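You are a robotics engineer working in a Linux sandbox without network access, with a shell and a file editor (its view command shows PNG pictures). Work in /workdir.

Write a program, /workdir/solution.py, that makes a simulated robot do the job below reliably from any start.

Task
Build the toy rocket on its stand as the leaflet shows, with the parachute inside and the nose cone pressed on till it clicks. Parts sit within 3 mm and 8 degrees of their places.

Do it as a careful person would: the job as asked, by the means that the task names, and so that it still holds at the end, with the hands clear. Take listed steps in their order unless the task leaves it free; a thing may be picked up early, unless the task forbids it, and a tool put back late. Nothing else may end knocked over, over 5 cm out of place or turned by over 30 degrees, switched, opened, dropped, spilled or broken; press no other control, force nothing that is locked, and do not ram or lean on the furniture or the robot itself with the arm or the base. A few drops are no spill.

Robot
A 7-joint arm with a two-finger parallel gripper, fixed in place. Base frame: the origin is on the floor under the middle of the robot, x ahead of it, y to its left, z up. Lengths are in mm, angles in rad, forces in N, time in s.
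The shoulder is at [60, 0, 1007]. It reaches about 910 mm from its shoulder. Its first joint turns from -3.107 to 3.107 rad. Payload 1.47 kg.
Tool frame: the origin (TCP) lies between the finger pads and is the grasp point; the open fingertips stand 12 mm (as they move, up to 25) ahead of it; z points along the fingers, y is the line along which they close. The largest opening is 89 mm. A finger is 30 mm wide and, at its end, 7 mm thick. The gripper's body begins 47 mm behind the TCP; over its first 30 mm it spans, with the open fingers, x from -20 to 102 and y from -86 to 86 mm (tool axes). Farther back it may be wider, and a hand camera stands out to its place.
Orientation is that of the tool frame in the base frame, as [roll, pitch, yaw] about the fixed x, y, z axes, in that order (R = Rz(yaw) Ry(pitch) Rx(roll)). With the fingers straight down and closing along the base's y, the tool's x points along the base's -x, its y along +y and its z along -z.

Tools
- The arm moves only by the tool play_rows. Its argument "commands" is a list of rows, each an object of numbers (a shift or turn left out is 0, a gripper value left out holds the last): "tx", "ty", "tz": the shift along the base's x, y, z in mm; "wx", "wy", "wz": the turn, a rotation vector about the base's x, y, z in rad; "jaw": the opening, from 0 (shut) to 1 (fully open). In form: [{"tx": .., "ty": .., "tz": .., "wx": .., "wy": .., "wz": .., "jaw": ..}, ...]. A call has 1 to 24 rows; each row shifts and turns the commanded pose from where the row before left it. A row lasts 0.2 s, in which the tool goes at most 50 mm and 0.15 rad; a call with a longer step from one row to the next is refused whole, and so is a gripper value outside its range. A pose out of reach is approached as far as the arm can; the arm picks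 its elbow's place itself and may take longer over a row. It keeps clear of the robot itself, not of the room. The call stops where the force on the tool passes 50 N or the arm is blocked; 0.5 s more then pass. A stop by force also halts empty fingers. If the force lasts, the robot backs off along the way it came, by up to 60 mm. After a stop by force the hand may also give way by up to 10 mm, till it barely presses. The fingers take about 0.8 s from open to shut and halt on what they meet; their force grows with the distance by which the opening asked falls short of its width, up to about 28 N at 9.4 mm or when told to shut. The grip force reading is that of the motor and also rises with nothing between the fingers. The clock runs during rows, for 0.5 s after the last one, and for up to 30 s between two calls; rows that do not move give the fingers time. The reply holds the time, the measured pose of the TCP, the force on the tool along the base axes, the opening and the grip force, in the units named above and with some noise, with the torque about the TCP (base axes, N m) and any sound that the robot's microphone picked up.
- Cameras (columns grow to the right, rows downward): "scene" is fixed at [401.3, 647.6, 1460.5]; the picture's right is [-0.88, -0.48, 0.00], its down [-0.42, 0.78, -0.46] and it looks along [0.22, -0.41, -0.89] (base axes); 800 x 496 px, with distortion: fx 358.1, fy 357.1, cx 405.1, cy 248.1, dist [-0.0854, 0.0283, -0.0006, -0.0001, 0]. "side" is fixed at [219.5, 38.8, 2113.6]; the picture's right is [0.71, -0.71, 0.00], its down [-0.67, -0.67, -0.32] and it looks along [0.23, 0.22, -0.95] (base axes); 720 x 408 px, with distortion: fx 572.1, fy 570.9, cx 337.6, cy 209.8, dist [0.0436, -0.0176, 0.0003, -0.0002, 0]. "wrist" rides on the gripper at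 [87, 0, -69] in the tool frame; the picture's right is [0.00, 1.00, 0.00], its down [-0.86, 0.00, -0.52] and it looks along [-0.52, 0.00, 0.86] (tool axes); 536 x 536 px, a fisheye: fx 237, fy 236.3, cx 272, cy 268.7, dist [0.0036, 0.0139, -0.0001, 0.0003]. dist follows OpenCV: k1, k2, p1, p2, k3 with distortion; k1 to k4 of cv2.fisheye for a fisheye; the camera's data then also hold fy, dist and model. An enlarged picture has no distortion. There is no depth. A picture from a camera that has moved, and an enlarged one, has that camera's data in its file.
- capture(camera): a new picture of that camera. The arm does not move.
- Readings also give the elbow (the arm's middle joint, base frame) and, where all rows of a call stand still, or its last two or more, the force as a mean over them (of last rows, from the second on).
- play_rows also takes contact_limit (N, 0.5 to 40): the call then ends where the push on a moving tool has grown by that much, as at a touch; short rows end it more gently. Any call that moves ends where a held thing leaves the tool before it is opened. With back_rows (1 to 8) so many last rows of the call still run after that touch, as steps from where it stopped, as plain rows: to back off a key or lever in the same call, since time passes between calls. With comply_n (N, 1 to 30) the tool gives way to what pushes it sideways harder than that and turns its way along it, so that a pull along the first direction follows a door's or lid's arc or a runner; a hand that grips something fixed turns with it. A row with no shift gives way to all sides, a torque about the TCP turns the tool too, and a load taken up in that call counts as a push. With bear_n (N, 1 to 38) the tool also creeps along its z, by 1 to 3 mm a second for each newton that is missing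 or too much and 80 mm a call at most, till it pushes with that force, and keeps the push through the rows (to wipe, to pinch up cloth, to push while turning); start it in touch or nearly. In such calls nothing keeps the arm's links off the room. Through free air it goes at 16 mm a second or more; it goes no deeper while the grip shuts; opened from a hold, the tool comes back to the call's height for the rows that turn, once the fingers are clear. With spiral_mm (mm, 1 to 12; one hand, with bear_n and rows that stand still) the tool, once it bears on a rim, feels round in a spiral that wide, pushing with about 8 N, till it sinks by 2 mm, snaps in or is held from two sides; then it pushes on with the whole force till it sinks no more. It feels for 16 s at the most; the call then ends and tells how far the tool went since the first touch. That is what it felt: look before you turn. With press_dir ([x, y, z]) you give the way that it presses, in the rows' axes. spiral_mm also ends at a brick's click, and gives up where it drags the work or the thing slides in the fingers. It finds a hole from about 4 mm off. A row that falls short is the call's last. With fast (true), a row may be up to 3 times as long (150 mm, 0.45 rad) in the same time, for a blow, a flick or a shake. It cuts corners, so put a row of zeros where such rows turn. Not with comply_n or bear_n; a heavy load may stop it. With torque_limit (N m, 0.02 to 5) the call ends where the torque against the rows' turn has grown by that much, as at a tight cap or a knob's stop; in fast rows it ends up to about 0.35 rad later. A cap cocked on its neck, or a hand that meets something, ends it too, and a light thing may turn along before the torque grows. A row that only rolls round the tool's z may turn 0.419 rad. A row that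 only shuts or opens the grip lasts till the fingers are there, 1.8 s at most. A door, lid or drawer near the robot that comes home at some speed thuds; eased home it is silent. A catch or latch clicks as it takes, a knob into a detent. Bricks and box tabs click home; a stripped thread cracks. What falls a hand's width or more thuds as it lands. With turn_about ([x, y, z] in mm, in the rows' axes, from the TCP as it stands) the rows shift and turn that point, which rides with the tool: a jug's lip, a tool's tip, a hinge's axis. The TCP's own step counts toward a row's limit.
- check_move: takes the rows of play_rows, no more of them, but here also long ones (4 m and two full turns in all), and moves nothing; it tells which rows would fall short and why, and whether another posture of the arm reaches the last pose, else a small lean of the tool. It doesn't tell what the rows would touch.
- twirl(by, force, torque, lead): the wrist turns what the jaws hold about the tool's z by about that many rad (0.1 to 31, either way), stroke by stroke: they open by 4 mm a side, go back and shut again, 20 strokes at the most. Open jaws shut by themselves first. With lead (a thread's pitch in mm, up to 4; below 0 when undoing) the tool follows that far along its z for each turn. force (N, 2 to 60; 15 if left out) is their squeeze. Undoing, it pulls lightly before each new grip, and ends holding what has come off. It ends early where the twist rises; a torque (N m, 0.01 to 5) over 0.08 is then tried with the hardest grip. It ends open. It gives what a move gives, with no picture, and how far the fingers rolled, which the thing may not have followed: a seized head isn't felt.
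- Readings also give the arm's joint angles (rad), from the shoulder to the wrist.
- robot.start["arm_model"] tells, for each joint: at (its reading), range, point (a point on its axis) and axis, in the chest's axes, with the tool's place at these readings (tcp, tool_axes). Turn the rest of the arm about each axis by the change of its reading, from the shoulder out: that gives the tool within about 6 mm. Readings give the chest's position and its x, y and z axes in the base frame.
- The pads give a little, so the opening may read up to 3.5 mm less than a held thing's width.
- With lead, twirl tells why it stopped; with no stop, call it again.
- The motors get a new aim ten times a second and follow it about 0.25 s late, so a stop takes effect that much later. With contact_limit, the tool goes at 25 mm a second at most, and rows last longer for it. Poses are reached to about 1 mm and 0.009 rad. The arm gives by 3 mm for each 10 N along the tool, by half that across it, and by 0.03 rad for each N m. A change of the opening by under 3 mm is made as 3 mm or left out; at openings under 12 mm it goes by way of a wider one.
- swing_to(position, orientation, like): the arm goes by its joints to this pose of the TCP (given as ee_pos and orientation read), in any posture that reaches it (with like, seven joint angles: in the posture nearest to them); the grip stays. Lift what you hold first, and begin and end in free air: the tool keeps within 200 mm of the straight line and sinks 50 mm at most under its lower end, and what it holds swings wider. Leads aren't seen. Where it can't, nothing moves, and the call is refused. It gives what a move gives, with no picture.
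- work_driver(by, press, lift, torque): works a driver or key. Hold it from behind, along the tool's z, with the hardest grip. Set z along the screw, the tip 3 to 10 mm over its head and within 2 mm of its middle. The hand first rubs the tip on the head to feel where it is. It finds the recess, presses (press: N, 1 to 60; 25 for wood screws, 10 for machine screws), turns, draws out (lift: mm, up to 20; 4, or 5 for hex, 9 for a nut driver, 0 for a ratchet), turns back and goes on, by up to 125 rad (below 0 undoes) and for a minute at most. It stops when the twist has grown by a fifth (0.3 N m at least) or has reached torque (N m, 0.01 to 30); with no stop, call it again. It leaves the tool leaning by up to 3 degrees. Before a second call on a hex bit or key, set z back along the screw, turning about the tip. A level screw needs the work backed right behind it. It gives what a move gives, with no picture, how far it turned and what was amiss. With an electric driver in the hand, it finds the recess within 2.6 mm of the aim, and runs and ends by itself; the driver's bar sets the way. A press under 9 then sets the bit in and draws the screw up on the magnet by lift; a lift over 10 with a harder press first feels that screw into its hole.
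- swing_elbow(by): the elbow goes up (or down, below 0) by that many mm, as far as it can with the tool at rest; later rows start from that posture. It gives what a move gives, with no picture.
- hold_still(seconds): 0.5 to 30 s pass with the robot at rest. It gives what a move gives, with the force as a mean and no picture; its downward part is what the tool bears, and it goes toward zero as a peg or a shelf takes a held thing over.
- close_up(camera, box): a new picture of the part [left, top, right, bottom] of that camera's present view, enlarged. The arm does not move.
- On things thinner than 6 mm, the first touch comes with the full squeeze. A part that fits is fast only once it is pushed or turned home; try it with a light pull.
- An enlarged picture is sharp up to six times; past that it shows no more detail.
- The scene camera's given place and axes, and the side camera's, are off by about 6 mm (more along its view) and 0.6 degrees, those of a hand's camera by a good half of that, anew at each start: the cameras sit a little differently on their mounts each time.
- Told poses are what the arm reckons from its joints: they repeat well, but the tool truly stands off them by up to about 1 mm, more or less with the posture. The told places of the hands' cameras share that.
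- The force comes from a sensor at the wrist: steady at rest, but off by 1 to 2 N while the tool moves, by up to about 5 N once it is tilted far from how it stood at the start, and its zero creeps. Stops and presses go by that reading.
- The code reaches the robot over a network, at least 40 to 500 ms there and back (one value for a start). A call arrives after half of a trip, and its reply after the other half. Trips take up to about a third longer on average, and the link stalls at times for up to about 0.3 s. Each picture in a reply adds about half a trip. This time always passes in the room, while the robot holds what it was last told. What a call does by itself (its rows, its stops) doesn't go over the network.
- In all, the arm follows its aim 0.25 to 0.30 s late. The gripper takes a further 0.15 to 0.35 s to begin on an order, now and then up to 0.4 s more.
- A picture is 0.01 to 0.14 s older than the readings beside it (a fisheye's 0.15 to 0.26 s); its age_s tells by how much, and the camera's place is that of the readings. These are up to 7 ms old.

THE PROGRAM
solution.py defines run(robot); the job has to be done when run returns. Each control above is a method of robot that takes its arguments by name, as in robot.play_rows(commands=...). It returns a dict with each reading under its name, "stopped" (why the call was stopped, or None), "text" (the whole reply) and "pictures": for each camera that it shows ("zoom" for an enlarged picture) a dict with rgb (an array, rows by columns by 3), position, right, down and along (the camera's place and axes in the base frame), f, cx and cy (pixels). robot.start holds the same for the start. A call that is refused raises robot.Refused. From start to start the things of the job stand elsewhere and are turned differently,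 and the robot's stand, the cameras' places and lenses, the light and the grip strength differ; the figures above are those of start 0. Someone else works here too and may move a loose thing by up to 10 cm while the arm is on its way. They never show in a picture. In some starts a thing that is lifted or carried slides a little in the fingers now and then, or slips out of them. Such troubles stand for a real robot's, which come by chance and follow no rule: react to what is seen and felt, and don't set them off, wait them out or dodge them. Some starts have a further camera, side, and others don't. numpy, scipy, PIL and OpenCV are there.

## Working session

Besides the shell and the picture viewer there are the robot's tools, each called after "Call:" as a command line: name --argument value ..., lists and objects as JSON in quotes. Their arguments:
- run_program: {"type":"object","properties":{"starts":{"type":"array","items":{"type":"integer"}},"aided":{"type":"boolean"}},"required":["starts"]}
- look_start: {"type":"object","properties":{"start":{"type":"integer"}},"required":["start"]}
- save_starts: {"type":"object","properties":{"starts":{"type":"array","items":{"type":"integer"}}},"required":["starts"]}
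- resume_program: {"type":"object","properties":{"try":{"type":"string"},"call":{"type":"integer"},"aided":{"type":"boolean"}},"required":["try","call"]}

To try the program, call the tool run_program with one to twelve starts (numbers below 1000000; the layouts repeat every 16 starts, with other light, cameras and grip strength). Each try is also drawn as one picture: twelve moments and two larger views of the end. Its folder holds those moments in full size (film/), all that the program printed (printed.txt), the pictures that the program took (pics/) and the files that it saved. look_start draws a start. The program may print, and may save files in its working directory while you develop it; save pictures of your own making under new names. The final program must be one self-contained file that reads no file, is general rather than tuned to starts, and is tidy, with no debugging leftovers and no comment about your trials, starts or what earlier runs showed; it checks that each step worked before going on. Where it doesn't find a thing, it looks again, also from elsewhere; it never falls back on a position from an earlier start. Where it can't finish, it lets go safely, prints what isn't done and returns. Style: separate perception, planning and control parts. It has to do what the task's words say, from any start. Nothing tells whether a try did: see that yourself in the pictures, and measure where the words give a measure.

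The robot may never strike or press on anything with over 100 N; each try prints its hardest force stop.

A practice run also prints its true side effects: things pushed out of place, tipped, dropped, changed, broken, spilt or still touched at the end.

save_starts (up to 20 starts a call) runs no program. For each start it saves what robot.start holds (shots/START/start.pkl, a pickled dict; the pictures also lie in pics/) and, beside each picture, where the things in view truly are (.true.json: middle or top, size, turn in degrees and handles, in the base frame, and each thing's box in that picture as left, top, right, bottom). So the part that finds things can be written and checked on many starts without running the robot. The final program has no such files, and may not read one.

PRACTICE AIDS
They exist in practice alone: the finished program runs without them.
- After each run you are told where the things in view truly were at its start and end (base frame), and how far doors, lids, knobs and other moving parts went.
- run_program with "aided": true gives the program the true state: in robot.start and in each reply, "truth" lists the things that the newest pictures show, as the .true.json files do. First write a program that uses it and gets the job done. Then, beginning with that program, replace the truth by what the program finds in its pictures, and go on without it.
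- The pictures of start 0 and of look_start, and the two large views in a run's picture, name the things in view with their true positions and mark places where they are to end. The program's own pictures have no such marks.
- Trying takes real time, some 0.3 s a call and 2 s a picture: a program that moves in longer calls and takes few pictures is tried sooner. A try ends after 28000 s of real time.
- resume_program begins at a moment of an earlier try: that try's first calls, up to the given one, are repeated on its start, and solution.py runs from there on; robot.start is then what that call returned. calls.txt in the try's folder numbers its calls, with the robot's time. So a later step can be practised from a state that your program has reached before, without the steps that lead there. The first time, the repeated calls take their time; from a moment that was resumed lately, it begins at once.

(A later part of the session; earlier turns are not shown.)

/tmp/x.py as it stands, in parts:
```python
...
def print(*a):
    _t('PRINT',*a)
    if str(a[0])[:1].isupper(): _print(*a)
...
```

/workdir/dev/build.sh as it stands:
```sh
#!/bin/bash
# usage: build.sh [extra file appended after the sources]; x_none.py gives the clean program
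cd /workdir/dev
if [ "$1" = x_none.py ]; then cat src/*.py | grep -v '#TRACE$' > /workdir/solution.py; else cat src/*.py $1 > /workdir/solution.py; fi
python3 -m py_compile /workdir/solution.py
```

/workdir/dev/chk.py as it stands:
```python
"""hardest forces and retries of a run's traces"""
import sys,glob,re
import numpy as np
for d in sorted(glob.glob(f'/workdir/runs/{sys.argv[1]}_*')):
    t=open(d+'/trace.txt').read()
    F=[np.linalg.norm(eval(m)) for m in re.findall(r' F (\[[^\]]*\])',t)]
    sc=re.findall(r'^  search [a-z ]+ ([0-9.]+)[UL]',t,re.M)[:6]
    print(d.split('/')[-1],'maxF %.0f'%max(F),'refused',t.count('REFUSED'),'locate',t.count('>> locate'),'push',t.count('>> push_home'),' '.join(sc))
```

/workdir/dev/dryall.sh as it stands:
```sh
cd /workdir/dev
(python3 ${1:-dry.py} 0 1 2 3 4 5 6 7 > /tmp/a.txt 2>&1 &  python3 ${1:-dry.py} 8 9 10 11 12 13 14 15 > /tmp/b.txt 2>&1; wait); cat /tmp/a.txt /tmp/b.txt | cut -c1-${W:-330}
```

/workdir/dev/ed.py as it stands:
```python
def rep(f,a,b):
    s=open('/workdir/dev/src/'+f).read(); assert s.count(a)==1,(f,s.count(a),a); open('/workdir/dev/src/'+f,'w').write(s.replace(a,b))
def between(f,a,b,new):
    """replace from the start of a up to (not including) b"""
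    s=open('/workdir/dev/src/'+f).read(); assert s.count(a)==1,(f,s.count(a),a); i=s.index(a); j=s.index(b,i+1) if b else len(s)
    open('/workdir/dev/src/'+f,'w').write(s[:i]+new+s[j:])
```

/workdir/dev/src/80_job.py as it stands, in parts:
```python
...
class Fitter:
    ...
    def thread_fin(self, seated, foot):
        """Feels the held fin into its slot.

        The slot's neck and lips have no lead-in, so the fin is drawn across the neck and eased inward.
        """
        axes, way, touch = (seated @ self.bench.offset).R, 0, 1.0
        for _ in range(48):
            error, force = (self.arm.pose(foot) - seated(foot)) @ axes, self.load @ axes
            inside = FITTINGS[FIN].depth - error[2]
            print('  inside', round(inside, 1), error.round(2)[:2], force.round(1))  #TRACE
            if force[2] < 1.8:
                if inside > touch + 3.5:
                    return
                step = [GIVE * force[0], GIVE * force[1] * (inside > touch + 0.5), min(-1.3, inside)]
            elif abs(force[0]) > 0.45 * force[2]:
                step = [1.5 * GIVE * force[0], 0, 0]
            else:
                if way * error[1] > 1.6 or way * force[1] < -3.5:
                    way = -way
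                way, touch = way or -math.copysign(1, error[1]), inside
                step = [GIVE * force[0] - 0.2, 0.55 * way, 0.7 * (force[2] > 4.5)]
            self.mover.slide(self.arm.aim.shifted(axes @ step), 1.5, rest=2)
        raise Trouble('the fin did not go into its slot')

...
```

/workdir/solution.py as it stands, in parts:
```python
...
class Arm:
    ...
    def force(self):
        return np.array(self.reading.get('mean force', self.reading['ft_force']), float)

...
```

Call:
run_program --starts '[97,99,101,102,103,104,105,106,107,108,109,116]'

```text
start 97: the program ran to its end; ended at 594 s after 355 calls; force stops 0; side effects: none; picture: runs/037_start97/film.png
truly, at the start (base frame, mm): rocket stand middle [426.0, 325.0, 768.0], turned -51.0 degrees; tail section middle [332.0, 397.0, 776.0], turned 64.0 degrees; rocket fin middle [539.0, 145.0, 778.0], turned -49.0 degrees; rocket fin middle [587.0, 187.0, 778.0], turned -49.0 degrees; rocket fin middle [594.0, 82.0, 778.0], turned -49.0 degrees; rocket fin middle [642.0, 124.0, 778.0], turned -49.0 degrees; body tube middle [342.0, 571.0, 787.0], turned 151.0 degrees; rolled parachute middle [226.0, 427.0, 771.0], turned 74.0 degrees; nose cone middle [245.0, 522.0, 759.0], turned -64.0 degrees; fin holder middle [589.0, 136.0, 752.0], turned -49.0 degrees; leaflet middle [626.0, 458.0, 873.0], turned -59.0 degrees
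truly, at the end (base frame, mm): rocket stand middle [426.0, 325.0, 768.0], turned -51.0 degrees; tail section middle [426.0, 325.0, 802.0], turned 39.0 degrees; rocket fin middle [454.0, 347.0, 795.0], turned 39.0 degrees; rocket fin middle [449.0, 297.0, 795.0], turned -51.0 degrees; rocket fin middle [403.0, 353.0, 795.0], turned 129.0 degrees; rocket fin middle [398.0, 302.0, 795.0], turned -141.0 degrees; body tube middle [427.0, 325.0, 869.0], turned 130.0 degrees; rolled parachute middle [428.0, 325.0, 871.0], turned 39.0 degrees; nose cone middle [427.0, 325.0, 942.0], turned -111.0 degrees; leaflet middle [626.0, 458.0, 873.0], turned -59.0 degrees; fin holder middle [586.0, 133.0, 752.0], turned -49.0 degrees
Trying again: a move was stopped: stopped in row 6: the force on the tool changed by as much as was asked; the commanded pose now lies on the row's line, as far along as the tool got
The rocket is built.

start 99: the program ran to its end; ended at 514 s after 317 calls; force stops 0; side effects: none; picture: runs/037_start99/film.png
truly, at the start (base frame, mm): rocket stand middle [473.0, 424.0, 768.0], turned 48.0 degrees; tail section middle [245.0, 431.0, 776.0], turned -156.0 degrees; rocket fin middle [505.0, 102.0, 778.0], turned -50.0 degrees; rocket fin middle [555.0, 142.0, 778.0], turned -50.0 degrees; rocket fin middle [559.0, 37.0, 778.0], turned -50.0 degrees; rocket fin middle [608.0, 78.0, 778.0], turned -50.0 degrees; body tube middle [338.0, 542.0, 787.0], turned 72.0 degrees; rolled parachute middle [590.0, 253.0, 771.0], turned -138.0 degrees; nose cone middle [379.0, 341.0, 759.0], turned -12.0 degrees
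truly, at the end (base frame, mm): rocket stand middle [473.0, 424.0, 768.0], turned 48.0 degrees; tail section middle [473.0, 424.0, 802.0], turned -131.0 degrees; rocket fin middle [497.0, 451.0, 795.0], turned 48.0 degrees; rocket fin middle [446.0, 448.0, 795.0], turned 138.0 degrees; rocket fin middle [500.0, 399.0, 795.0], turned -42.0 degrees; rocket fin middle [449.0, 397.0, 795.0], turned -132.0 degrees; body tube middle [473.0, 424.0, 869.0], turned 61.0 degrees; rolled parachute middle [474.0, 425.0, 871.0], turned -121.0 degrees; nose cone middle [473.0, 424.0, 942.0], turned -101.0 degrees
The rocket is built.

start 101: the program ran to its end; ended at 533 s after 313 calls; force stops 0; side effects: none; picture: runs/037_start101/film.png
truly, at the start (base frame, mm): rocket stand middle [474.0, 331.0, 768.0], turned -142.0 degrees; tail section middle [383.0, 604.0, 776.0], turned 114.0 degrees; rocket fin middle [516.0, 25.0, 778.0], turned -25.0 degrees; rocket fin middle [542.0, 83.0, 778.0], turned -25.0 degrees; rocket fin middle [592.0, -10.0, 778.0], turned -25.0 degrees; rocket fin middle [619.0, 49.0, 778.0], turned -25.0 degrees; body tube middle [407.0, 464.0, 787.0], turned 100.0 degrees; rolled parachute middle [662.0, 252.0, 771.0], turned 134.0 degrees; nose cone middle [365.0, 262.0, 759.0], turned 131.0 degrees; fin holder middle [566.0, 37.0, 752.0], turned -25.0 degrees
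truly, at the end (base frame, mm): rocket stand middle [474.0, 331.0, 768.0], turned -142.0 degrees; tail section middle [474.0, 331.0, 802.0], turned 128.0 degrees; rocket fin middle [503.0, 353.0, 795.0], turned 38.0 degrees; rocket fin middle [497.0, 303.0, 795.0], turned -52.0 degrees; rocket fin middle [451.0, 359.0, 796.0], turned 129.0 degrees; rocket fin middle [446.0, 309.0, 795.0], turned -142.0 degrees; body tube middle [474.0, 331.0, 869.0], turned 78.0 degrees; rolled parachute middle [475.0, 332.0, 871.0], turned 172.0 degrees; nose cone middle [474.0, 331.0, 942.0], turned -156.0 degrees; leaflet middle [655.0, 480.0, 873.0], turned -47.0 degrees; fin holder middle [566.0, 37.0, 752.0], turned -25.0 degrees
The rocket is built.

start 102: the program ran to its end; ended at 482 s after 318 calls; force stops 0; side effects: none; picture: runs/037_start102/film.png
truly, at the start (base frame, mm): rocket stand middle [535.0, 245.0, 768.0], turned 148.0 degrees; tail section middle [471.0, 84.0, 776.0], turned -137.0 degrees; rocket fin middle [678.0, 51.0, 778.0], turned -11.0 degrees; rocket fin middle [690.0, 114.0, 778.0], turned -11.0 degrees; rocket fin middle [760.0, 35.0, 778.0], turned -11.0 degrees; rocket fin middle [772.0, 97.0, 778.0], turned -11.0 degrees; body tube middle [351.0, 207.0, 787.0], turned 96.0 degrees; rolled parachute middle [472.0, 382.0, 771.0], turned 97.0 degrees; nose cone middle [405.0, 495.0, 760.0], turned -36.0 degrees; fin holder middle [724.0, 74.0, 752.0], turned -11.0 degrees
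truly, at the end (base frame, mm): rocket stand middle [535.0, 245.0, 768.0], turned 148.0 degrees; tail section middle [535.0, 245.0, 802.0], turned -121.0 degrees; rocket fin middle [554.0, 276.0, 796.0], turned 59.0 degrees; rocket fin middle [566.0, 226.0, 796.0], turned -32.0 degrees; rocket fin middle [504.0, 264.0, 795.0], turned 149.0 degrees; rocket fin middle [516.0, 214.0, 795.0], turned -121.0 degrees; body tube middle [535.0, 245.0, 869.0], turned 96.0 degrees; rolled parachute middle [534.0, 243.0, 871.0], turned 86.0 degrees; nose cone middle [535.0, 245.0, 942.0], turned -159.0 degrees
The rocket is built.

start 103: the program ran to its end; ended at 458 s after 292 calls; force stops 0; side effects: none; picture: runs/037_start103/film.png
truly, at the start (base frame, mm): rocket stand middle [587.0, 165.0, 768.0], turned -86.0 degrees; tail section middle [544.0, 9.0, 776.0], turned 71.0 degrees; rocket fin middle [647.0, -25.0, 778.0], turned -44.0 degrees; rocket fin middle [691.0, 21.0, 778.0], turned -44.0 degrees; rocket fin middle [708.0, -83.0, 778.0], turned -44.0 degrees; rocket fin middle [752.0, -37.0, 778.0], turned -44.0 degrees; body tube middle [469.0, 344.0, 787.0], turned 5.0 degrees; rolled parachute middle [378.0, 217.0, 771.0], turned -100.0 degrees; nose cone middle [648.0, 343.0, 759.0], turned 42.0 degrees; fin holder middle [699.0, -30.0, 752.0], turned -44.0 degrees
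truly, at the end (base frame, mm): rocket stand middle [587.0, 165.0, 768.0], turned -86.0 degrees; tail section middle [587.0, 165.0, 802.0], turned 94.0 degrees; rocket fin middle [623.0, 167.0, 795.0], turned 4.0 degrees; rocket fin middle [584.0, 201.0, 795.0], turned 94.0 degrees; rocket fin middle [589.0, 129.0, 795.0], turned -86.0 degrees; rocket fin middle [550.0, 162.0, 795.0], turned -176.0 degrees; body tube middle [587.0, 165.0, 869.0], turned -21.0 degrees; rolled parachute middle [589.0, 165.0, 871.0], turned -110.0 degrees; nose cone middle [587.0, 165.0, 942.0], turned -161.0 degrees; fin holder middle [698.0, -31.0, 752.0], turned -43.0 degrees
The rocket is built.

start 104: the program ran to its end; ended at 876 s after 535 calls; force stops 0; side effects: none; picture: runs/037_start104/film.png
truly, at the start (base frame, mm): rocket stand middle [653.0, 223.0, 768.0], turned -50.0 degrees; tail section middle [552.0, 112.0, 776.0], turned 66.0 degrees; rocket fin middle [641.0, -9.0, 778.0], turned -65.0 degrees; rocket fin middle [699.0, 18.0, 778.0], turned -65.0 degrees; rocket fin middle [676.0, -85.0, 778.0], turned -65.0 degrees; rocket fin middle [734.0, -58.0, 778.0], turned -65.0 degrees; body tube middle [553.0, 378.0, 787.0], turned 175.0 degrees; rolled parachute middle [315.0, 397.0, 771.0], turned -139.0 degrees; nose cone middle [383.0, 253.0, 759.0], turned -44.0 degrees
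truly, at the end (base frame, mm): rocket stand middle [651.0, 223.0, 768.0], turned -51.0 degrees; tail section middle [651.0, 223.0, 802.0], turned 39.0 degrees; rocket fin middle [679.0, 246.0, 796.0], turned 39.0 degrees; rocket fin middle [628.0, 251.0, 795.0], turned 129.0 degrees; rocket fin middle [673.0, 195.0, 795.0], turned -51.0 degrees; rocket fin middle [622.0, 201.0, 796.0], turned -141.0 degrees; body tube middle [651.0, 223.0, 869.0], turned 169.0 degrees; rolled parachute middle [653.0, 224.0, 871.0], turned -175.0 degrees; nose cone middle [651.0, 223.0, 942.0], turned -140.0 degrees
Trying again: the fin did not go into its slot
Trying again: the fin slipped out of the fingers
Trying again: the fin could not be gripped where it was
The rocket is built.

start 105: the program ran to its end; ended at 517 s after 321 calls; force stops 0; side effects: none; picture: runs/037_start105/film.png
truly, at the start (base frame, mm): rocket stand middle [598.0, 228.0, 768.0], turned -166.0 degrees; tail section middle [311.0, 374.0, 776.0], turned 8.0 degrees; rocket fin middle [722.0, 44.0, 778.0], turned -60.0 degrees; rocket fin middle [777.0, 76.0, 778.0], turned -60.0 degrees; rocket fin middle [763.0, -29.0, 778.0], turned -60.0 degrees; rocket fin middle [819.0, 3.0, 778.0], turned -60.0 degrees; body tube middle [357.0, 438.0, 787.0], turned -126.0 degrees; rolled parachute middle [492.0, 553.0, 771.0], turned 12.0 degrees; nose cone middle [511.0, 361.0, 759.0], turned -85.0 degrees
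truly, at the end (base frame, mm): rocket stand middle [598.0, 228.0, 768.0], turned -166.0 degrees; tail section middle [598.0, 228.0, 802.0], turned 16.0 degrees; rocket fin middle [632.0, 238.0, 795.0], turned 15.0 degrees; rocket fin middle [607.0, 193.0, 795.0], turned -74.0 degrees; rocket fin middle [588.0, 263.0, 795.0], turned 106.0 degrees; rocket fin middle [563.0, 218.0, 795.0], turned -164.0 degrees; body tube middle [598.0, 228.0, 869.0], turned -157.0 degrees; rolled parachute middle [599.0, 229.0, 871.0], turned -5.0 degrees; nose cone middle [598.0, 228.0, 942.0], turned -136.0 degrees
The rocket is built.

start 106: the program ran to its end; ended at 536 s after 313 calls; force stops 0; side effects: none; picture: runs/037_start106/film.png
truly, at the start (base frame, mm): rocket stand middle [405.0, 414.0, 768.0], turned -115.0 degrees; tail section middle [261.0, 459.0, 776.0], turned -151.0 degrees; rocket fin middle [633.0, 332.0, 778.0], turned -62.0 degrees; rocket fin middle [690.0, 361.0, 778.0], turned -62.0 degrees; rocket fin middle [672.0, 257.0, 778.0], turned -62.0 degrees; rocket fin middle [728.0, 287.0, 778.0], turned -62.0 degrees; body tube middle [317.0, 573.0, 787.0], turned -154.0 degrees; rolled parachute middle [598.0, 215.0, 771.0], turned 100.0 degrees; nose cone middle [569.0, 415.0, 759.0], turned 161.0 degrees; fin holder middle [680.0, 310.0, 752.0], turned -62.0 degrees
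truly, at the end (base frame, mm): rocket stand middle [405.0, 414.0, 768.0], turned -115.0 degrees; tail section middle [405.0, 414.0, 802.0], turned 156.0 degrees; rocket fin middle [420.0, 447.0, 795.0], turned 66.0 degrees; rocket fin middle [372.0, 428.0, 795.0], turned 156.0 degrees; rocket fin middle [438.0, 399.0, 795.0], turned -24.0 degrees; rocket fin middle [390.0, 381.0, 795.0], turned -115.0 degrees; body tube middle [406.0, 413.0, 869.0], turned -163.0 degrees; rolled parachute middle [407.0, 414.0, 871.0], turned 129.0 degrees; nose cone middle [406.0, 413.0, 942.0], turned -114.0 degrees
Trying again: the parachute is not where it was
The rocket is built.

start 107: the program ran to its end; ended at 568 s after 311 calls; force stops 0; side effects: none; picture: runs/037_start107/film.png
truly, at the start (base frame, mm): rocket stand middle [416.0, 213.0, 768.0], turned -36.0 degrees; tail section middle [328.0, 385.0, 776.0], turned 163.0 degrees; rocket fin middle [579.0, 47.0, 778.0], turned -38.0 degrees; rocket fin middle [618.0, 98.0, 778.0], turned -38.0 degrees; rocket fin middle [646.0, -4.0, 778.0], turned -38.0 degrees; rocket fin middle [685.0, 46.0, 778.0], turned -38.0 degrees; body tube middle [516.0, 322.0, 787.0], turned 118.0 degrees; rolled parachute middle [256.0, 250.0, 771.0], turned 16.0 degrees; nose cone middle [457.0, 395.0, 759.0], turned 172.0 degrees; fin holder middle [631.0, 47.0, 752.0], turned -38.0 degrees
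truly, at the end (base frame, mm): rocket stand middle [416.0, 213.0, 768.0], turned -36.0 degrees; tail section middle [417.0, 213.0, 802.0], turned 143.0 degrees; rocket fin middle [438.0, 242.0, 795.0], turned 54.0 degrees; rocket fin middle [446.0, 192.0, 795.0], turned -37.0 degrees; rocket fin middle [387.0, 235.0, 795.0], turned 143.0 degrees; rocket fin middle [395.0, 184.0, 795.0], turned -127.0 degrees; body tube middle [417.0, 213.0, 869.0], turned 113.0 degrees; rolled parachute middle [419.0, 214.0, 871.0], turned -6.0 degrees; nose cone middle [417.0, 213.0, 942.0], turned -79.0 degrees; fin holder middle [631.0, 47.0, 752.0], turned -38.0 degrees
The rocket is built.

start 108: the program ran to its end; ended at 710 s after 453 calls; force stops 0; side effects: none; picture: runs/037_start108/film.png
truly, at the start (base frame, mm): rocket stand middle [536.0, -94.0, 768.0], turned 4.0 degrees; tail section middle [346.0, 241.0, 776.0], turned -15.0 degrees; rocket fin middle [427.0, -248.0, 778.0], turned -82.0 degrees; rocket fin middle [490.0, -240.0, 778.0], turned -82.0 degrees; rocket fin middle [438.0, -332.0, 778.0], turned -82.0 degrees; rocket fin middle [502.0, -323.0, 778.0], turned -82.0 degrees; body tube middle [415.0, 182.0, 787.0], turned -30.0 degrees; rolled parachute middle [321.0, 17.0, 771.0], turned -21.0 degrees; nose cone middle [414.0, -5.0, 759.0], turned -85.0 degrees; fin holder middle [464.0, -284.0, 752.0], turned -82.0 degrees; leaflet middle [780.0, -208.0, 873.0], turned -81.0 degrees
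truly, at the end (base frame, mm): rocket stand middle [536.0, -94.0, 768.0], turned 4.0 degrees; tail section middle [536.0, -94.0, 802.0], turned 4.0 degrees; rocket fin middle [573.0, -91.0, 796.0], turned 4.0 degrees; rocket fin middle [538.0, -130.0, 795.0], turned -86.0 degrees; rocket fin middle [534.0, -58.0, 795.0], turned 94.0 degrees; rocket fin middle [500.0, -96.0, 795.0], turned -176.0 degrees; body tube middle [537.0, -94.0, 869.0], turned -71.0 degrees; rolled parachute middle [538.0, -94.0, 871.0], turned -32.0 degrees; nose cone middle [537.0, -94.0, 942.0], turned -146.0 degrees; fin holder middle [464.0, -284.0, 752.0], turned -82.0 degrees; leaflet middle [780.0, -208.0, 873.0], turned -81.0 degrees
Trying again: a move was stopped: stopped in row 6: the force on the tool changed by as much as was asked; the commanded pose now lies on the row's line, as far along as the tool got
Trying again: the fin slipped out of the fingers
Trying again: the fin slipped out of the fingers
The rocket is built.

start 109: the program ran to its end; ended at 495 s after 306 calls; force stops 0; side effects: none; picture: runs/037_start109/film.png
truly, at the start (base frame, mm): rocket stand middle [488.0, 422.0, 768.0], turned -36.0 degrees; tail section middle [543.0, 124.0, 776.0], turned -52.0 degrees; rocket fin middle [700.0, 63.0, 778.0], turned -7.0 degrees; rocket fin middle [708.0, 126.0, 778.0], turned -7.0 degrees; rocket fin middle [783.0, 52.0, 778.0], turned -7.0 degrees; rocket fin middle [792.0, 115.0, 778.0], turned -7.0 degrees; body tube middle [554.0, 237.0, 787.0], turned -1.0 degrees; rolled parachute middle [359.0, 393.0, 771.0], turned -137.0 degrees; nose cone middle [651.0, 369.0, 760.0], turned -83.0 degrees
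truly, at the end (base frame, mm): rocket stand middle [488.0, 422.0, 768.0], turned -36.0 degrees; tail section middle [488.0, 422.0, 802.0], turned -34.0 degrees; rocket fin middle [509.0, 452.0, 795.0], turned 56.0 degrees; rocket fin middle [519.0, 402.0, 795.0], turned -34.0 degrees; rocket fin middle [459.0, 443.0, 795.0], turned 146.0 degrees; rocket fin middle [468.0, 392.0, 795.0], turned -124.0 degrees; body tube middle [489.0, 422.0, 869.0], turned 9.0 degrees; rolled parachute middle [490.0, 424.0, 871.0], turned -155.0 degrees; nose cone middle [489.0, 422.0, 942.0], turned -96.0 degrees
The rocket is built.

start 116: the program ran to its end; ended at 678 s after 452 calls; force stops 0; side effects: none; picture: runs/037_start116/film.png
truly, at the start (base frame, mm): rocket stand middle [393.0, -195.0, 768.0], turned -71.0 degrees; tail section middle [361.0, -52.0, 776.0], turned -68.0 degrees; rocket fin middle [443.0, -475.0, 778.0], turned -56.0 degrees; rocket fin middle [496.0, -439.0, 778.0], turned -56.0 degrees; rocket fin middle [489.0, -544.0, 778.0], turned -56.0 degrees; rocket fin middle [543.0, -509.0, 778.0], turned -56.0 degrees; body tube middle [568.0, -165.0, 787.0], turned 9.0 degrees; rolled parachute middle [525.0, 22.0, 771.0], turned -4.0 degrees; nose cone middle [610.0, -40.0, 760.0], turned 84.0 degrees
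truly, at the end (base frame, mm): rocket stand middle [393.0, -195.0, 768.0], turned -71.0 degrees; tail section middle [393.0, -195.0, 802.0], turned -71.0 degrees; rocket fin middle [405.0, -229.0, 795.0], turned -71.0 degrees; rocket fin middle [427.0, -183.0, 795.0], turned 19.0 degrees; rocket fin middle [359.0, -207.0, 795.0], turned -161.0 degrees; rocket fin middle [381.0, -161.0, 795.0], turned 109.0 degrees; body tube middle [393.0, -195.0, 869.0], turned -2.0 degrees; rolled parachute middle [391.0, -194.0, 871.0], turned -30.0 degrees; nose cone middle [393.0, -195.0, 942.0], turned 56.0 degrees
Trying again: the fin did not go into its slot
Trying again: the fin did not go into its slot
The rocket is built.
```

```bash
cd /workdir/runs && python3 ../dev/chk.py 037; for s in 97 108; do echo "== $s"; n=$(grep -n -m1 "Trying again: a move" 037_start$s/trace.txt | cut -d: -f1); sed -n "$((n-12)),$((n+12))p" 037_start$s/trace.txt | grep -v ">> travel" | sed -E 's/ q \[.*\] \|//' | cut -c1-135; done
```

```text
037_start101 maxF 15 refused 0 locate 0 push 2 0.87 0.93 0.89 0.60 0.81 0.58
037_start102 maxF 22 refused 0 locate 0 push 1 0.85 0.92 0.87 0.62 0.83 0.49
037_start103 maxF 27 refused 0 locate 0 push 1 0.86 0.92 0.87 0.56 0.61 0.55
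037_start104 maxF 27 refused 0 locate 2 push 2 0.84 0.94 0.88 0.62 0.81 0.64
037_start105 maxF 24 refused 0 locate 0 push 2 0.82 0.92 0.89 0.55 0.82 0.53
037_start106 maxF 22 refused 0 locate 1 push 1 0.77 0.92 0.87 0.61 0.83 0.58
037_start107 maxF 26 refused 0 locate 0 push 1 0.88 0.92 0.86 0.56 0.80 0.54
037_start108 maxF 24 refused 0 locate 2 push 2 0.90 0.91 0.87 0.56 0.75 0.46
037_start109 maxF 20 refused 0 locate 0 push 2 0.82 0.92 0.86 0.64 0.85 0.56
037_start116 maxF 28 refused 0 locate 0 push 2 0.83 0.92 0.88 0.61 0.82 0.55
037_start97 maxF 25 refused 0 locate 0 push 2 0.89 0.90 0.85 0.59 0.81 0.59
037_start99 maxF 24 refused 0 locate 0 push 2 0.89 0.93 0.86 0.60 0.81 0.58
== 97
>> insert tail section
#178 t294 play_rows 6 [0.0, -0.0, 75.0]   -> [541.3, 135.4, 897.7] F [0.4, -0.5, -0.1] w 2.9 
#179 t298 play_rows 16 [-64.9, 227.6, 23.6]   -> [476.5, 363.5, 921.2] F [0.5, -0.7, -0.1] w 2.9 
  held o043 fin share 0.75 slid [-1.94, 0.06, 0.49] turn [0.0, 0.011, 0.001]
#181 t301 play_rows 6 [0.0, 0.0, -25.0] {'contact_limit': 4}  -> [476.0, 363.5, 895.8] F [0.3, -0.5, 0.3] w 2.9 
  held o044 fin share 0.83 slid [-0.38, -0.02, 0.39] turn [-0.0, 0.006, -0.0]
  fit o045 tail section share 0.97 at [423.7, 322.7, 766.8] yaw 39.2 axis [0.0, 0.001, 1.0] moved [-2.5, -0.5, 0.8]
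#183 t303 play_rows 3 [-18.9, -13.2, 0.0]   -> [457.0, 349.9, 896.1] F [0.6, -0.5, -0.1] w 2.9 
#184 t305 play_rows 8 [0.0, 0.0, -29.1] {'contact_limit': 4}  -> [457.9, 350.4, 880.0] F [0.3, -0.2, 0.4] w 2.9 stopped in row 6: the f
#185 t307 hold_stil 0 [0.0, 0.0, 0.0] {'seconds': 1.0}  -> [457.9, 350.3, 880.2] F [0.2, -0.3, 0.2] w 2.9 
#186 t310 play_rows 12 [0.0, 0.0, 41.4]   -> [457.5, 350.3, 922.3] F [0.4, -0.3, 0.0] w 2.9 
PRINT Trying again: a move was stopped: stopped in row 6: the force on the tool changed by as much as was asked; the commanded pose now
>> advance fin tail section
>> insert tail section
#187 t312 play_rows 6 [13.7, 11.4, 0.9]   -> [471.4, 361.1, 922.8] F [0.4, -0.6, -0.1] w 2.9 
  held o046 fin share 0.90 slid [-0.23, 0.04, 0.4] turn [0.0, 0.006, 0.0]
#189 t315 play_rows 6 [0.0, 0.0, -25.0] {'contact_limit': 4}  -> [471.3, 361.5, 897.7] F [0.5, -0.6, 0.3] w 2.9 
  held o047 fin share 0.83 slid [-0.26, -0.03, 0.3] turn [0.0, 0.002, -0.001]
  fit o048 tail section share 0.95 at [425.1, 324.5, 766.9] yaw 39.3 axis [-0.0, 0.0, 1.0] moved [1.4, 1.8, 0.9]
#191 t317 play_rows 3 [-13.3, -10.2, 0.0]   -> [458.4, 351.7, 897.8] F [0.5, -0.4, 0.3] w 2.9 
#192 t320 play_rows 8 [0.0, 0.0, -29.2] {'contact_limit': 4}  -> [458.6, 351.6, 868.7] F [2.1, 1.3, 0.8] w 2.9 
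PRINT   inside -3.6 [ 0.18 -0.19] [0. 0. 0.]
#193 t322 play_rows 5 [0.0, -0.0, -3.6]   -> [458.6, 351.8, 864.9] F [2.7, 1.2, 0.8] w 2.9 
== 108
>> insert tail section
#69 t99 play_rows 5 [0.0, 0.0, 50.0]   -> [503.5, -333.4, 872.9] F [0.1, 0.0, -0.1] w 2.6 
#70 t104 play_rows 17 [-31.4, 233.8, 47.8]   -> [471.8, -98.8, 920.3] F [0.2, 0.2, 0.0] w 2.6 
  held o023 fin share 0.94 slid [-1.53, -0.04, 1.56] turn [-0.0, 0.022, -0.001]
#72 t106 play_rows 6 [-0.0, 0.0, -24.9] {'contact_limit': 4}  -> [471.8, -99.3, 895.8] F [0.1, 0.1, 0.2] w 2.6 
  held o024 fin share 0.85 slid [-1.49, 0.0, 2.02] turn [0.001, 0.014, -0.0]
  fit o025 tail section share 0.95 at [536.3, -93.5, 766.6] yaw 95.1 axis [0.001, 0.0, 1.0] moved [0.3, -0.2, 0.6]
#74 t108 play_rows 3 [21.8, 1.5, 0.0]   -> [494.3, -97.9, 895.2] F [0.1, 0.2, 0.1] w 2.6 
#75 t110 play_rows 8 [0.0, 0.0, -26.5] {'contact_limit': 4}  -> [494.1, -98.1, 879.2] F [-0.1, 0.2, 0.2] w 2.6 stopped in row 6: the fo
#76 t111 hold_stil 0 [0.0, 0.0, 0.0] {'seconds': 1.0}  -> [494.0, -98.2, 879.2] F [-0.0, 0.2, 0.2] w 2.6 
#77 t114 play_rows 12 [0.0, 0.0, 42.1]   -> [494.0, -98.0, 921.7] F [0.1, 0.2, 0.0] w 2.6 
PRINT Trying again: a move was stopped: stopped in row 6: the force on the tool changed by as much as was asked; the commanded pose now
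>> advance fin tail section
>> insert tail section
#78 t116 play_rows 6 [-18.7, -1.0, 3.5]   -> [475.2, -98.9, 924.7] F [0.0, 0.2, 0.1] w 2.6 
  held o026 fin share 0.92 slid [0.95, -0.01, -1.13] turn [-0.001, -0.005, 0.0]
#80 t119 play_rows 6 [0.0, 0.0, -25.0] {'contact_limit': 4}  -> [475.0, -98.7, 899.7] F [0.1, 0.3, 0.3] w 2.6 
  held o027 fin share 0.80 slid [-0.15, -0.03, 0.36] turn [-0.0, -0.005, -0.0]
  fit o028 tail section share 0.89 at [536.1, -93.2, 766.6] yaw 93.6 axis [0.001, -0.0, 1.0] moved [-0.2, 0.3, 0.6]
#82 t121 play_rows 3 [17.2, 3.0, 0.0]   -> [492.9, -95.0, 899.6] F [0.0, 0.3, 0.0] w 2.6 
#83 t123 play_rows 9 [0.0, 0.0, -30.7] {'contact_limit': 4}  -> [492.6, -95.6, 868.5] F [-0.4, 0.2, 0.2] w 2.6 
#84 t124 play_rows 3 [0.1, -0.4, 0.8]   -> [492.6, -95.6, 869.7] F [-0.1, 0.2, 0.2] w 2.6 
#85 t126 play_rows 3 [0.1, -0.4, -0.8]   -> [492.7, -96.4, 868.6] F [-1.0, 0.2, 0.4] w 2.6 
```

```bash
cd /workdir/runs && s=116; n=$(grep -n -m1 "Trying again: the fin did not" 037_start$s/trace.txt | cut -d: -f1); sed -n "$((n-112)),$((n-96))p" 037_start$s/trace.txt | grep -v ">> travel" | sed -E 's/ q \[.*\] \|//' | cut -c1-125; sed -n "$((n-96)),$((n+260))p" 037_start$s/trace.txt | grep "inside\|Trying\|held\|fit o" | sed -E 's/PRINT +//; s/ +/ /g' | awk '/^inside/{c++; if(c%4==1) printf "%s; ", substr($0,8); next} {c=0; print "\n" $0}' | cut -c1-700 | grep -v '^$'
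```

```text
#171 t270 play_rows 1 [0.0, 0.0, 0.0]  [0.0] -> [449.7, -482.8, 794.2] F [-0.2, -0.2, 0.4] w 2.8 
#172 t272 play_rows 6 [0.0, 0.0, 30.0]   -> [449.6, -482.8, 823.8] F [-0.3, 0.2, 0.6] w 2.8 
>> insert tail section
#173 t274 play_rows 5 [0.0, 0.0, 50.0]   -> [450.1, -483.0, 873.9] F [-0.1, 0.1, 0.3] w 2.8 
#174 t277 play_rows 11 [-35.0, 227.6, 48.7]   -> [414.9, -255.0, 922.2] F [-0.1, -0.2, 0.4] w 2.8 
  held o044 fin share 0.94 slid [-1.46, -0.06, 1.98] turn [-0.0, 0.035, -0.001]
#176 t279 play_rows 6 [-0.0, 0.0, -24.9] {'contact_limit': 4}  -> [414.5, -255.1, 897.6] F [-0.2, 0.3, 0.4] w 2.8 
  held o045 fin share 0.85 slid [-1.53, -0.03, 2.05] turn [-0.0, 0.019, -0.0]
  fit o046 tail section share 0.95 at [393.5, -195.1, 766.9] yaw 19.2 axis [-0.001, -0.001, 1.0] moved [-0.1, -0.3, 0.9]
#178 t281 play_rows 3 [-7.1, 20.5, 0.0]   -> [408.0, -234.6, 897.5] F [0.0, 0.0, 0.3] w 2.8 
#179 t283 play_rows 8 [0.0, 0.0, -26.5] {'contact_limit': 4}  -> [407.6, -235.4, 871.4] F [1.0, -2.0, 1.1] w 2.8 
#180 t284 play_rows 3 [-0.4, 0.7, 0.6]   -> [407.6, -235.2, 871.4] F [0.8, -2.6, 0.8] w 2.8 
#181 t286 play_rows 3 [-0.3, 0.5, -0.4]   -> [407.1, -234.9, 871.8] F [1.9, -4.2, 0.2] w 2.8 
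#182 t287 play_rows 3 [-0.1, 0.4, 0.5]   -> [407.1, -234.6, 871.8] F [1.0, -4.6, 0.2] w 2.8 
PRINT   inside -3.0 [0.32 0.11] [0. 0. 0.]
#183 t289 play_rows 5 [0.0, 0.0, -3.0]   -> [407.4, -235.0, 870.0] F [2.0, -4.8, 2.1] w 2.8 
-1.2 [0.8 0.34] [0.6 0.9 1.9]; -0.0 [ 0.82 -0.52] [0.9 0.8 1.6]; 2.2 [ 1.04 -0.93] [-0. -0.2 3.3]; 2.2 [ 1. -1.53] [0.5 1.6 2.9]; 2.1 [ 0.74 -1.6 ] [1.5 0.4 2.7]; 2.1 [ 1.04 -0.61] [ 1.3 -0.3 3.1]; 3.0 [0.85 1.26] [ 1.1 -1.4 2.6]; 4.1 [0.75 1.18] [ 0.5 -0.5 2. ]; 4.6 [0.95 1.53] [-0.4 -2.2 2.1]; 4.7 [0.92 1.7 ] [ 0.5 -4. 2.2]; 4.9 [1.01 1.62] [ 0.8 -1.9 3.4]; 6.1 [1.21 0.95] [1.4 0.6 0.9]; 
Trying again: the fin did not go into its slot
 held o047 fin share 0.86 slid [0.51, 0.07, -0.59] turn [0.001, -0.008, 0.001]
 held o048 fin share 0.88 slid [0.09, -0.05, -0.35] turn [-0.0, -0.003, -0.001]
 fit o049 tail section share 0.96 at [393.6, -195.2, 766.9] yaw 19.1 axis [-0.001, -0.0, 1.0] moved [0.1, -0.1, 0.9]
-3.5 [0.04 0.19] [0. 0. 0.]; 3.1 [0.45 0.14] [-0.5 -0.3 1.7]; 3.9 [0.35 0.87] [ 1. -0.5 2. ]; 4.4 [0.74 1.15] [ 0.7 -2.3 2.3]; 4.4 [0.74 1.5 ] [ 1.9 -3.8 2.4]; 4.4 [0.74 1.26] [ 1.1 -1.7 1.9]; 4.3 [0.64 1.16] [ 1.4 -0. 1.4]; 8.2 [0.76 0.51] [ 0.3 -0.5 1.9]; 9.3 [ 0.78 -0.59] [ 1.6 -0. 1.6]; 11.3 [ 1.05 -1.18] [1.6 0.3 2.3]; 13.2 [ 1.15 -1.49] [0.1 2.4 2.5]; 14.5 [ 1.3 -1.85] [1.3 1.9 2.4]; 
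Trying again: the fin did not go into its slot
 held o050 fin share 0.95 slid [0.58, 0.03, -0.64] turn [0.0, -0.007, 0.0]
 held o051 fin share 0.84 slid [0.01, -0.04, -0.14] turn [0.0, -0.001, -0.001]
 fit o052 tail section share 0.97 at [393.3, -195.2, 766.9] yaw 18.8 axis [-0.001, -0.001, 1.0] moved [-0.3, 0.0, 0.9]
-3.4 [-0.22 0.06] [0. 0. 0.]; 1.6 [0.8 0.94] [1.2 0.1 3.6]; 1.6 [ 0.78 -0.3 ] [1.1 1.4 2.9]; 5.3 [ 0.71 -1.81] [1.8 1.8 1.4]; 
 fit o054 tail section share 0.91 at [392.8, -195.2, 767.1] yaw 18.7 axis [0.001, -0.001, 1.0] moved [-0.5, -0.0, 1.1]
 fit o061 body tube share 0.93 at [567.5, -164.8, 741.1] yaw -0.0 axis [-0.0, 0.0, 1.0] moved [-0.2, 0.2, 1.1]
 fit o062 body tube share 0.89 at [567.8, -165.1, 741.1] yaw -0.0 axis [-0.002, -0.0, 1.0] moved [0.3, -0.3, 1.1]
 held o063 body tube share 0.88 slid [0.16, -0.1, 0.01] turn [-0.006, 0.003, 0.001]
 held o064 body tube share 0.98 slid [0.02, -0.02, 0.01] turn [0.0, 0.0, 0.0]
 fit o065 tail section share 0.97 at [393.1, -194.7, 767.0] yaw 18.8 axis [0.0, -0.0, 1.0] moved [0.3, 0.5, 1.0]
```

```bash
cd /workdir/runs && python3 - <<'PY'
import glob,re
import numpy as np
steps=[]
for f in sorted(glob.glob('02[4-9]_*/trace.txt')+glob.glob('03*/trace.txt')):
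    seq=[]
    for l in open(f):
        m=re.match(r'PRINT +inside (-?[0-9.]+) \[([^\]]*)\] \[([^\]]*)\]',l)
        if m: seq.append([float(m[1]),*map(float,m[2].split()),*map(float,m[3].split())])
        elif seq and l.startswith('PRINT'):
            A=np.array(seq); steps.append(len(A))
            if 'Trying' in l or len(A)>25: print(f[:12],len(A),'depths',A[::8,0].round(1),A[-1,0],'fz med',np.median(A[:,5]),'|',l[6:50].strip())
            seq=[]
print(len(steps),np.percentile(steps,[50,90,97,99]))
PY
```

```text
025_start34/ 33 depths [-3.   2.3  2.1  2.2  5.8] 5.8 fz med 2.4 | press 1.08 [0.3 3.7 1.7]
025_start38/ 29 depths [-2.5  1.3  1.4  3.5] 8.1 fz med 3.0 | press 0.91 [-3.1 -0.8  1.5]
027_start49/ 48 depths [-2.7  1.1  1.4  2.   2.3  2.3] 2.1 fz med 2.6 | Trying again: the fin did not go into its sl
028_start9/t 48 depths [-2.4 -0.1 -0.  -0.2 -0.1 -0.2] 0.0 fz med 3.5 | Trying again: the fin did not go into its sl
028_start9/t 48 depths [-3.6  0.  -0.1  0.   0.   0. ] 0.1 fz med 3.2 | Trying again: the fin did not go into its sl
028_start9/t 48 depths [-2.5 -2.4 -2.2 -2.4 -2.  -1.9] -2.2 fz med 3.3499999999999996 | Trying again: the fin did not go into its sl
028_start9/t 48 depths [-2.6 -2.1 -1.9 -2.1 -2.1 -2. ] -1.9 fz med 3.1500000000000004 | Trying again: the fin did not go into its sl
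028_start9/t 48 depths [-1.9 -1.5 -1.2 -1.4 -1.2 -1.1] -1.0 fz med 3.4 | Trying again: the fin did not go into its sl
028_start9/t 48 depths [-2.8 -0.6 -0.5 -0.5 -0.4 -0.4] -0.4 fz med 3.0 | Trying again: the fin did not go into its sl
028_start9/t 48 depths [-2.5 -0.6 -0.2 -0.4 -0.3 -0.3] -0.4 fz med 3.55 | Trying again: the fin did not go into its sl
028_start9/t 48 depths [-3.3 -0.5 -0.3 -0.3 -0.1 -0.4] -0.2 fz med 3.2 | Trying again: the fin did not go into its sl
028_start9/t 48 depths [-2.5 -0.2 -0.5 -0.2 -0.4 -0.3] -0.2 fz med 3.3 | Trying again: the fin did not go into its sl
028_start9/t 48 depths [-2.7 -0.3 -0.1 -0.  -0.1 -0.3] 0.1 fz med 2.9 | Trying again: the fin did not go into its sl
028_start9/t 48 depths [-3.1 -0.3 -0.2 -0.  -0.2 -0. ] -0.0 fz med 3.4 | Trying again: the fin did not go into its sl
028_start9/t 48 depths [-2.3 -0.2 -0.2 -0.3 -0.3 -0.2] -0.2 fz med 3.1 | Trying again: the fin did not go into its sl
028_start9/t 48 depths [-3.  -0.2 -0.2 -0.2 -0.2 -0.1] -0.1 fz med 3.2 | Trying again: the fin did not go into its sl
028_start9/t 48 depths [-2.9 -0.4 -0.1 -0.2 -0.2 -0.1] -0.1 fz med 3.5 | Giving up: the fin did not go into its slot
031_start56/ 39 depths [-2.9  2.5  4.7  5.5  5.3] 9.5 fz med 3.0 | press 8.12 [ 1.3 -2.1 -0.6]
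033_start78/ 30 depths [-2.3  0.3  0.4  0.6] 4.9 fz med 2.95 | press 0.85 [-2.1  0.4  0.6]
033_start82/ 28 depths [-3.1  2.8  3.   5.6] 11.1 fz med 2.25 | press 1.29 [-2.6  1.8  1.8]
037_start104 48 depths [-2.6  0.4  2.3  3.1  4.1  5. ] 5.7 fz med 2.5 | Trying again: the fin did not go into its sl
037_start116 48 depths [-3.   2.1  2.2  2.3  4.7  4.9] 6.8 fz med 2.1 | Trying again: the fin did not go into its sl
037_start116 48 depths [-3.5  3.9  4.4  4.3  9.3 13.2] 15.8 fz med 2.0 | Trying again: the fin did not go into its sl
037_start97/ 32 depths [-3.6  1.5  1.2  1.3] 8.5 fz med 3.6 | press 0.81 [1.8 2.3 1.2]
329 [ 6.  16.2 48.  48. ]
```

```bash
cd /workdir/dev && python3 - <<'PY'
exec(open('ed.py').read())
rep('80_job.py',"""            if force[2] < 1.8:
                if inside > touch + 3.5:
                    return
                step""","""            if inside > 10 or force[2] < 1.8 and inside > touch + 3.5:
                return
            if force[2] < 1.8:
                step""")
PY
grep -n "^FITTINGS" -A9 src/*.py | cut -c1-150; awk 'length>120' src/*.py; bash build.sh x_none.py; W=60 bash dryall.sh | grep -c -v "FAIL\|Trace"; cd ..; python3 -m pyflakes solution.py 2>&1 | head; wc -l solution.py; grep -n -i "trace\|debug\|open(\|pickle\|truth\|start [0-9]\|trial\|earlier\|layout" solution.py | head; grep -n "print(" solution.py; cp solution.py dev/bak/clean_038.py; mkdir -p dev/bak/src_038; cp dev/src/*.py dev/bak/src_038/
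```

```text
src/60_plan.py:54:FITTINGS = {STAND: Fitting(8, [29], [], 0, 0, (0, 0, 56)),
src/60_plan.py-55-            TAIL: Fitting(42, [26], all_round(26, 4), 30, 20, (0, 0, 73.6)),
src/60_plan.py-56-            FIN: Fitting(2.9, [18], all_round(4, 4, 12.4), 52, 14, (22.5, 0, 45.6), offsets=(27.5, 34)),
src/60_plan.py-57-            TUBE: Fitting(42, [60], all_round(56), 17, 12, (0, 0, 95.8), span=28),
src/60_plan.py-58-            PARACHUTE: Fitting(31.5, [44], all_round(18), 77, 30, (0, 0, 79)),
src/60_plan.py-59-            NOSE: Fitting(42, [14, 9], all_round(83), 12, 5, (0, 0, 75))}
src/60_plan.py-60-LIFTS = {FIN: 30, STAND: 8}
src/60_plan.py-61-HEADROOM = 110.0                                # the hand crosses the table this high, over any loose part
src/60_plan.py-62-WIDE_SPARE, NARROW_SPARE = 22.0, 9.5            # how much wider than a part the fingers come, and in tight places
src/60_plan.py-63-RELEASE_SPARE = 10.0                            # how much wider they leave it
16
python3.13: No module named pyflakes
2505 solution.py
770:            trials = [best[1].shifted(step * heading(k * QUARTER)) for k in range(4)]
771:            best = max([best] + [(self.score(trial)[0], trial) for trial in trials], key=first)
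2473:                print('Trying again:', trouble)
2503:            print('Giving up:', error if isinstance(error, Trouble) else repr(error))
2505:    print('Not fitted: ' + ', '.join(missing) if missing else 'The rocket is built.')
```

```bash
cd /workdir && cat /tmp/a.txt /tmp/b.txt | grep -c "FAIL\|Trace\|{"; python3 - <<'PY'
import ast,re
src=open('solution.py').read(); tree=ast.parse(src)
names=[n.name for n in ast.walk(tree) if isinstance(n,(ast.FunctionDef,ast.ClassDef))]
names+=[t.id for n in tree.body if isinstance(n,ast.Assign) for x in n.targets for t in ast.walk(x) if isinstance(t,ast.Name)]
names+=['contextlib','copy','itertools','warnings','least_squares']
print([n for n in set(names) if len(re.findall(r'\b'+n+r'\b',src))<2])
PY
grep -n "^# [A-Z]" solution.py; grep -n "  # " solution.py | sed -E 's/^([0-9]+):.*  # /\1 /' | cut -c1-110
```

```text
0
['__matmul__', '__call__']
27:# Geometry
218:# The kit and the hand, measured in mm
482:# Perception: pictures and edge fitting
686:# Perception: finding things on the table
855:# Perception: exact poses from enlarged pictures
1025:# Planning: reach, clearance and routes
1195:# A cost, two opposite points on a fin's edges, and leans of the tool. The first lets the fin be stood up.
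1583:# Control: the arm, the jaws and the cameras
1754:# The job: what is known, and how the hand gets about
1872:# The job: looking
2094:# The job: handling
2289:# The job: its steps
90 keeps rounding errors from growing
122 how far (mm) the true edges may stray from the drawn ones
221 height of the table's top
273 the turn about its z that leaves it as it was; 0 if round
444 whether it is known to sit fully in its place on the rocket
445 what it sits on, and its seated pose in that thing's frame
446 where it was last known to be, while its pose is unknown
447 the grips on it that have failed
1008 seen tip first, a fin tells little
1103 the wrist's dead point may be passed by leaning aside last
1169 its width between the fingers
1170 heights on the part that the fingers may come down to
1171 distances of the grip from the part's z
1172 its seated poses in the base's frame
1173 how far it slides from the first touch to its seat
1174 how far it has to be in before it may be let go
1175 where the fingertips push it home
1176 and how far open they are for that
1190 the hand crosses the table this high, over any loose part
1191 how much wider than a part the fingers come, and in tight places
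1192 how much wider they leave it
1193 the manners in which a part is set down
1201 spots on the rim of its plate
1221 grips of one style differ only by a turn that the part does not show
1239 a fin has that much play in its holder
1247 the camera is to see the fin's bar
1356 a fin is tilted, so that it falls flat
1370 the fingertips may meet the table a little before the part
1462 this way a fin topples, and a tube won't roll
1765 the thing in the fingers,
1766 how it was taken, and its pose in the tool frame
1858 a swing is too brisk for carrying, and only rights the elbow afterwards
1979 its two ends are alike
2031 no grip was at fault
2085 an empty tube shows much the same edges, but not the colour
2097 mm by which the arm yields to a newton across the tool
2106 the force that is read while nothing is touched
2244 it may have dropped into its place
2271 the robot may take the pushed part for a held one that it loses, and stop
2337 a fin that would not be gripped may only lie across its slot
2343 it may have knocked one of them away, and lie in its place
2479 it is looked for again when its turn comes
```

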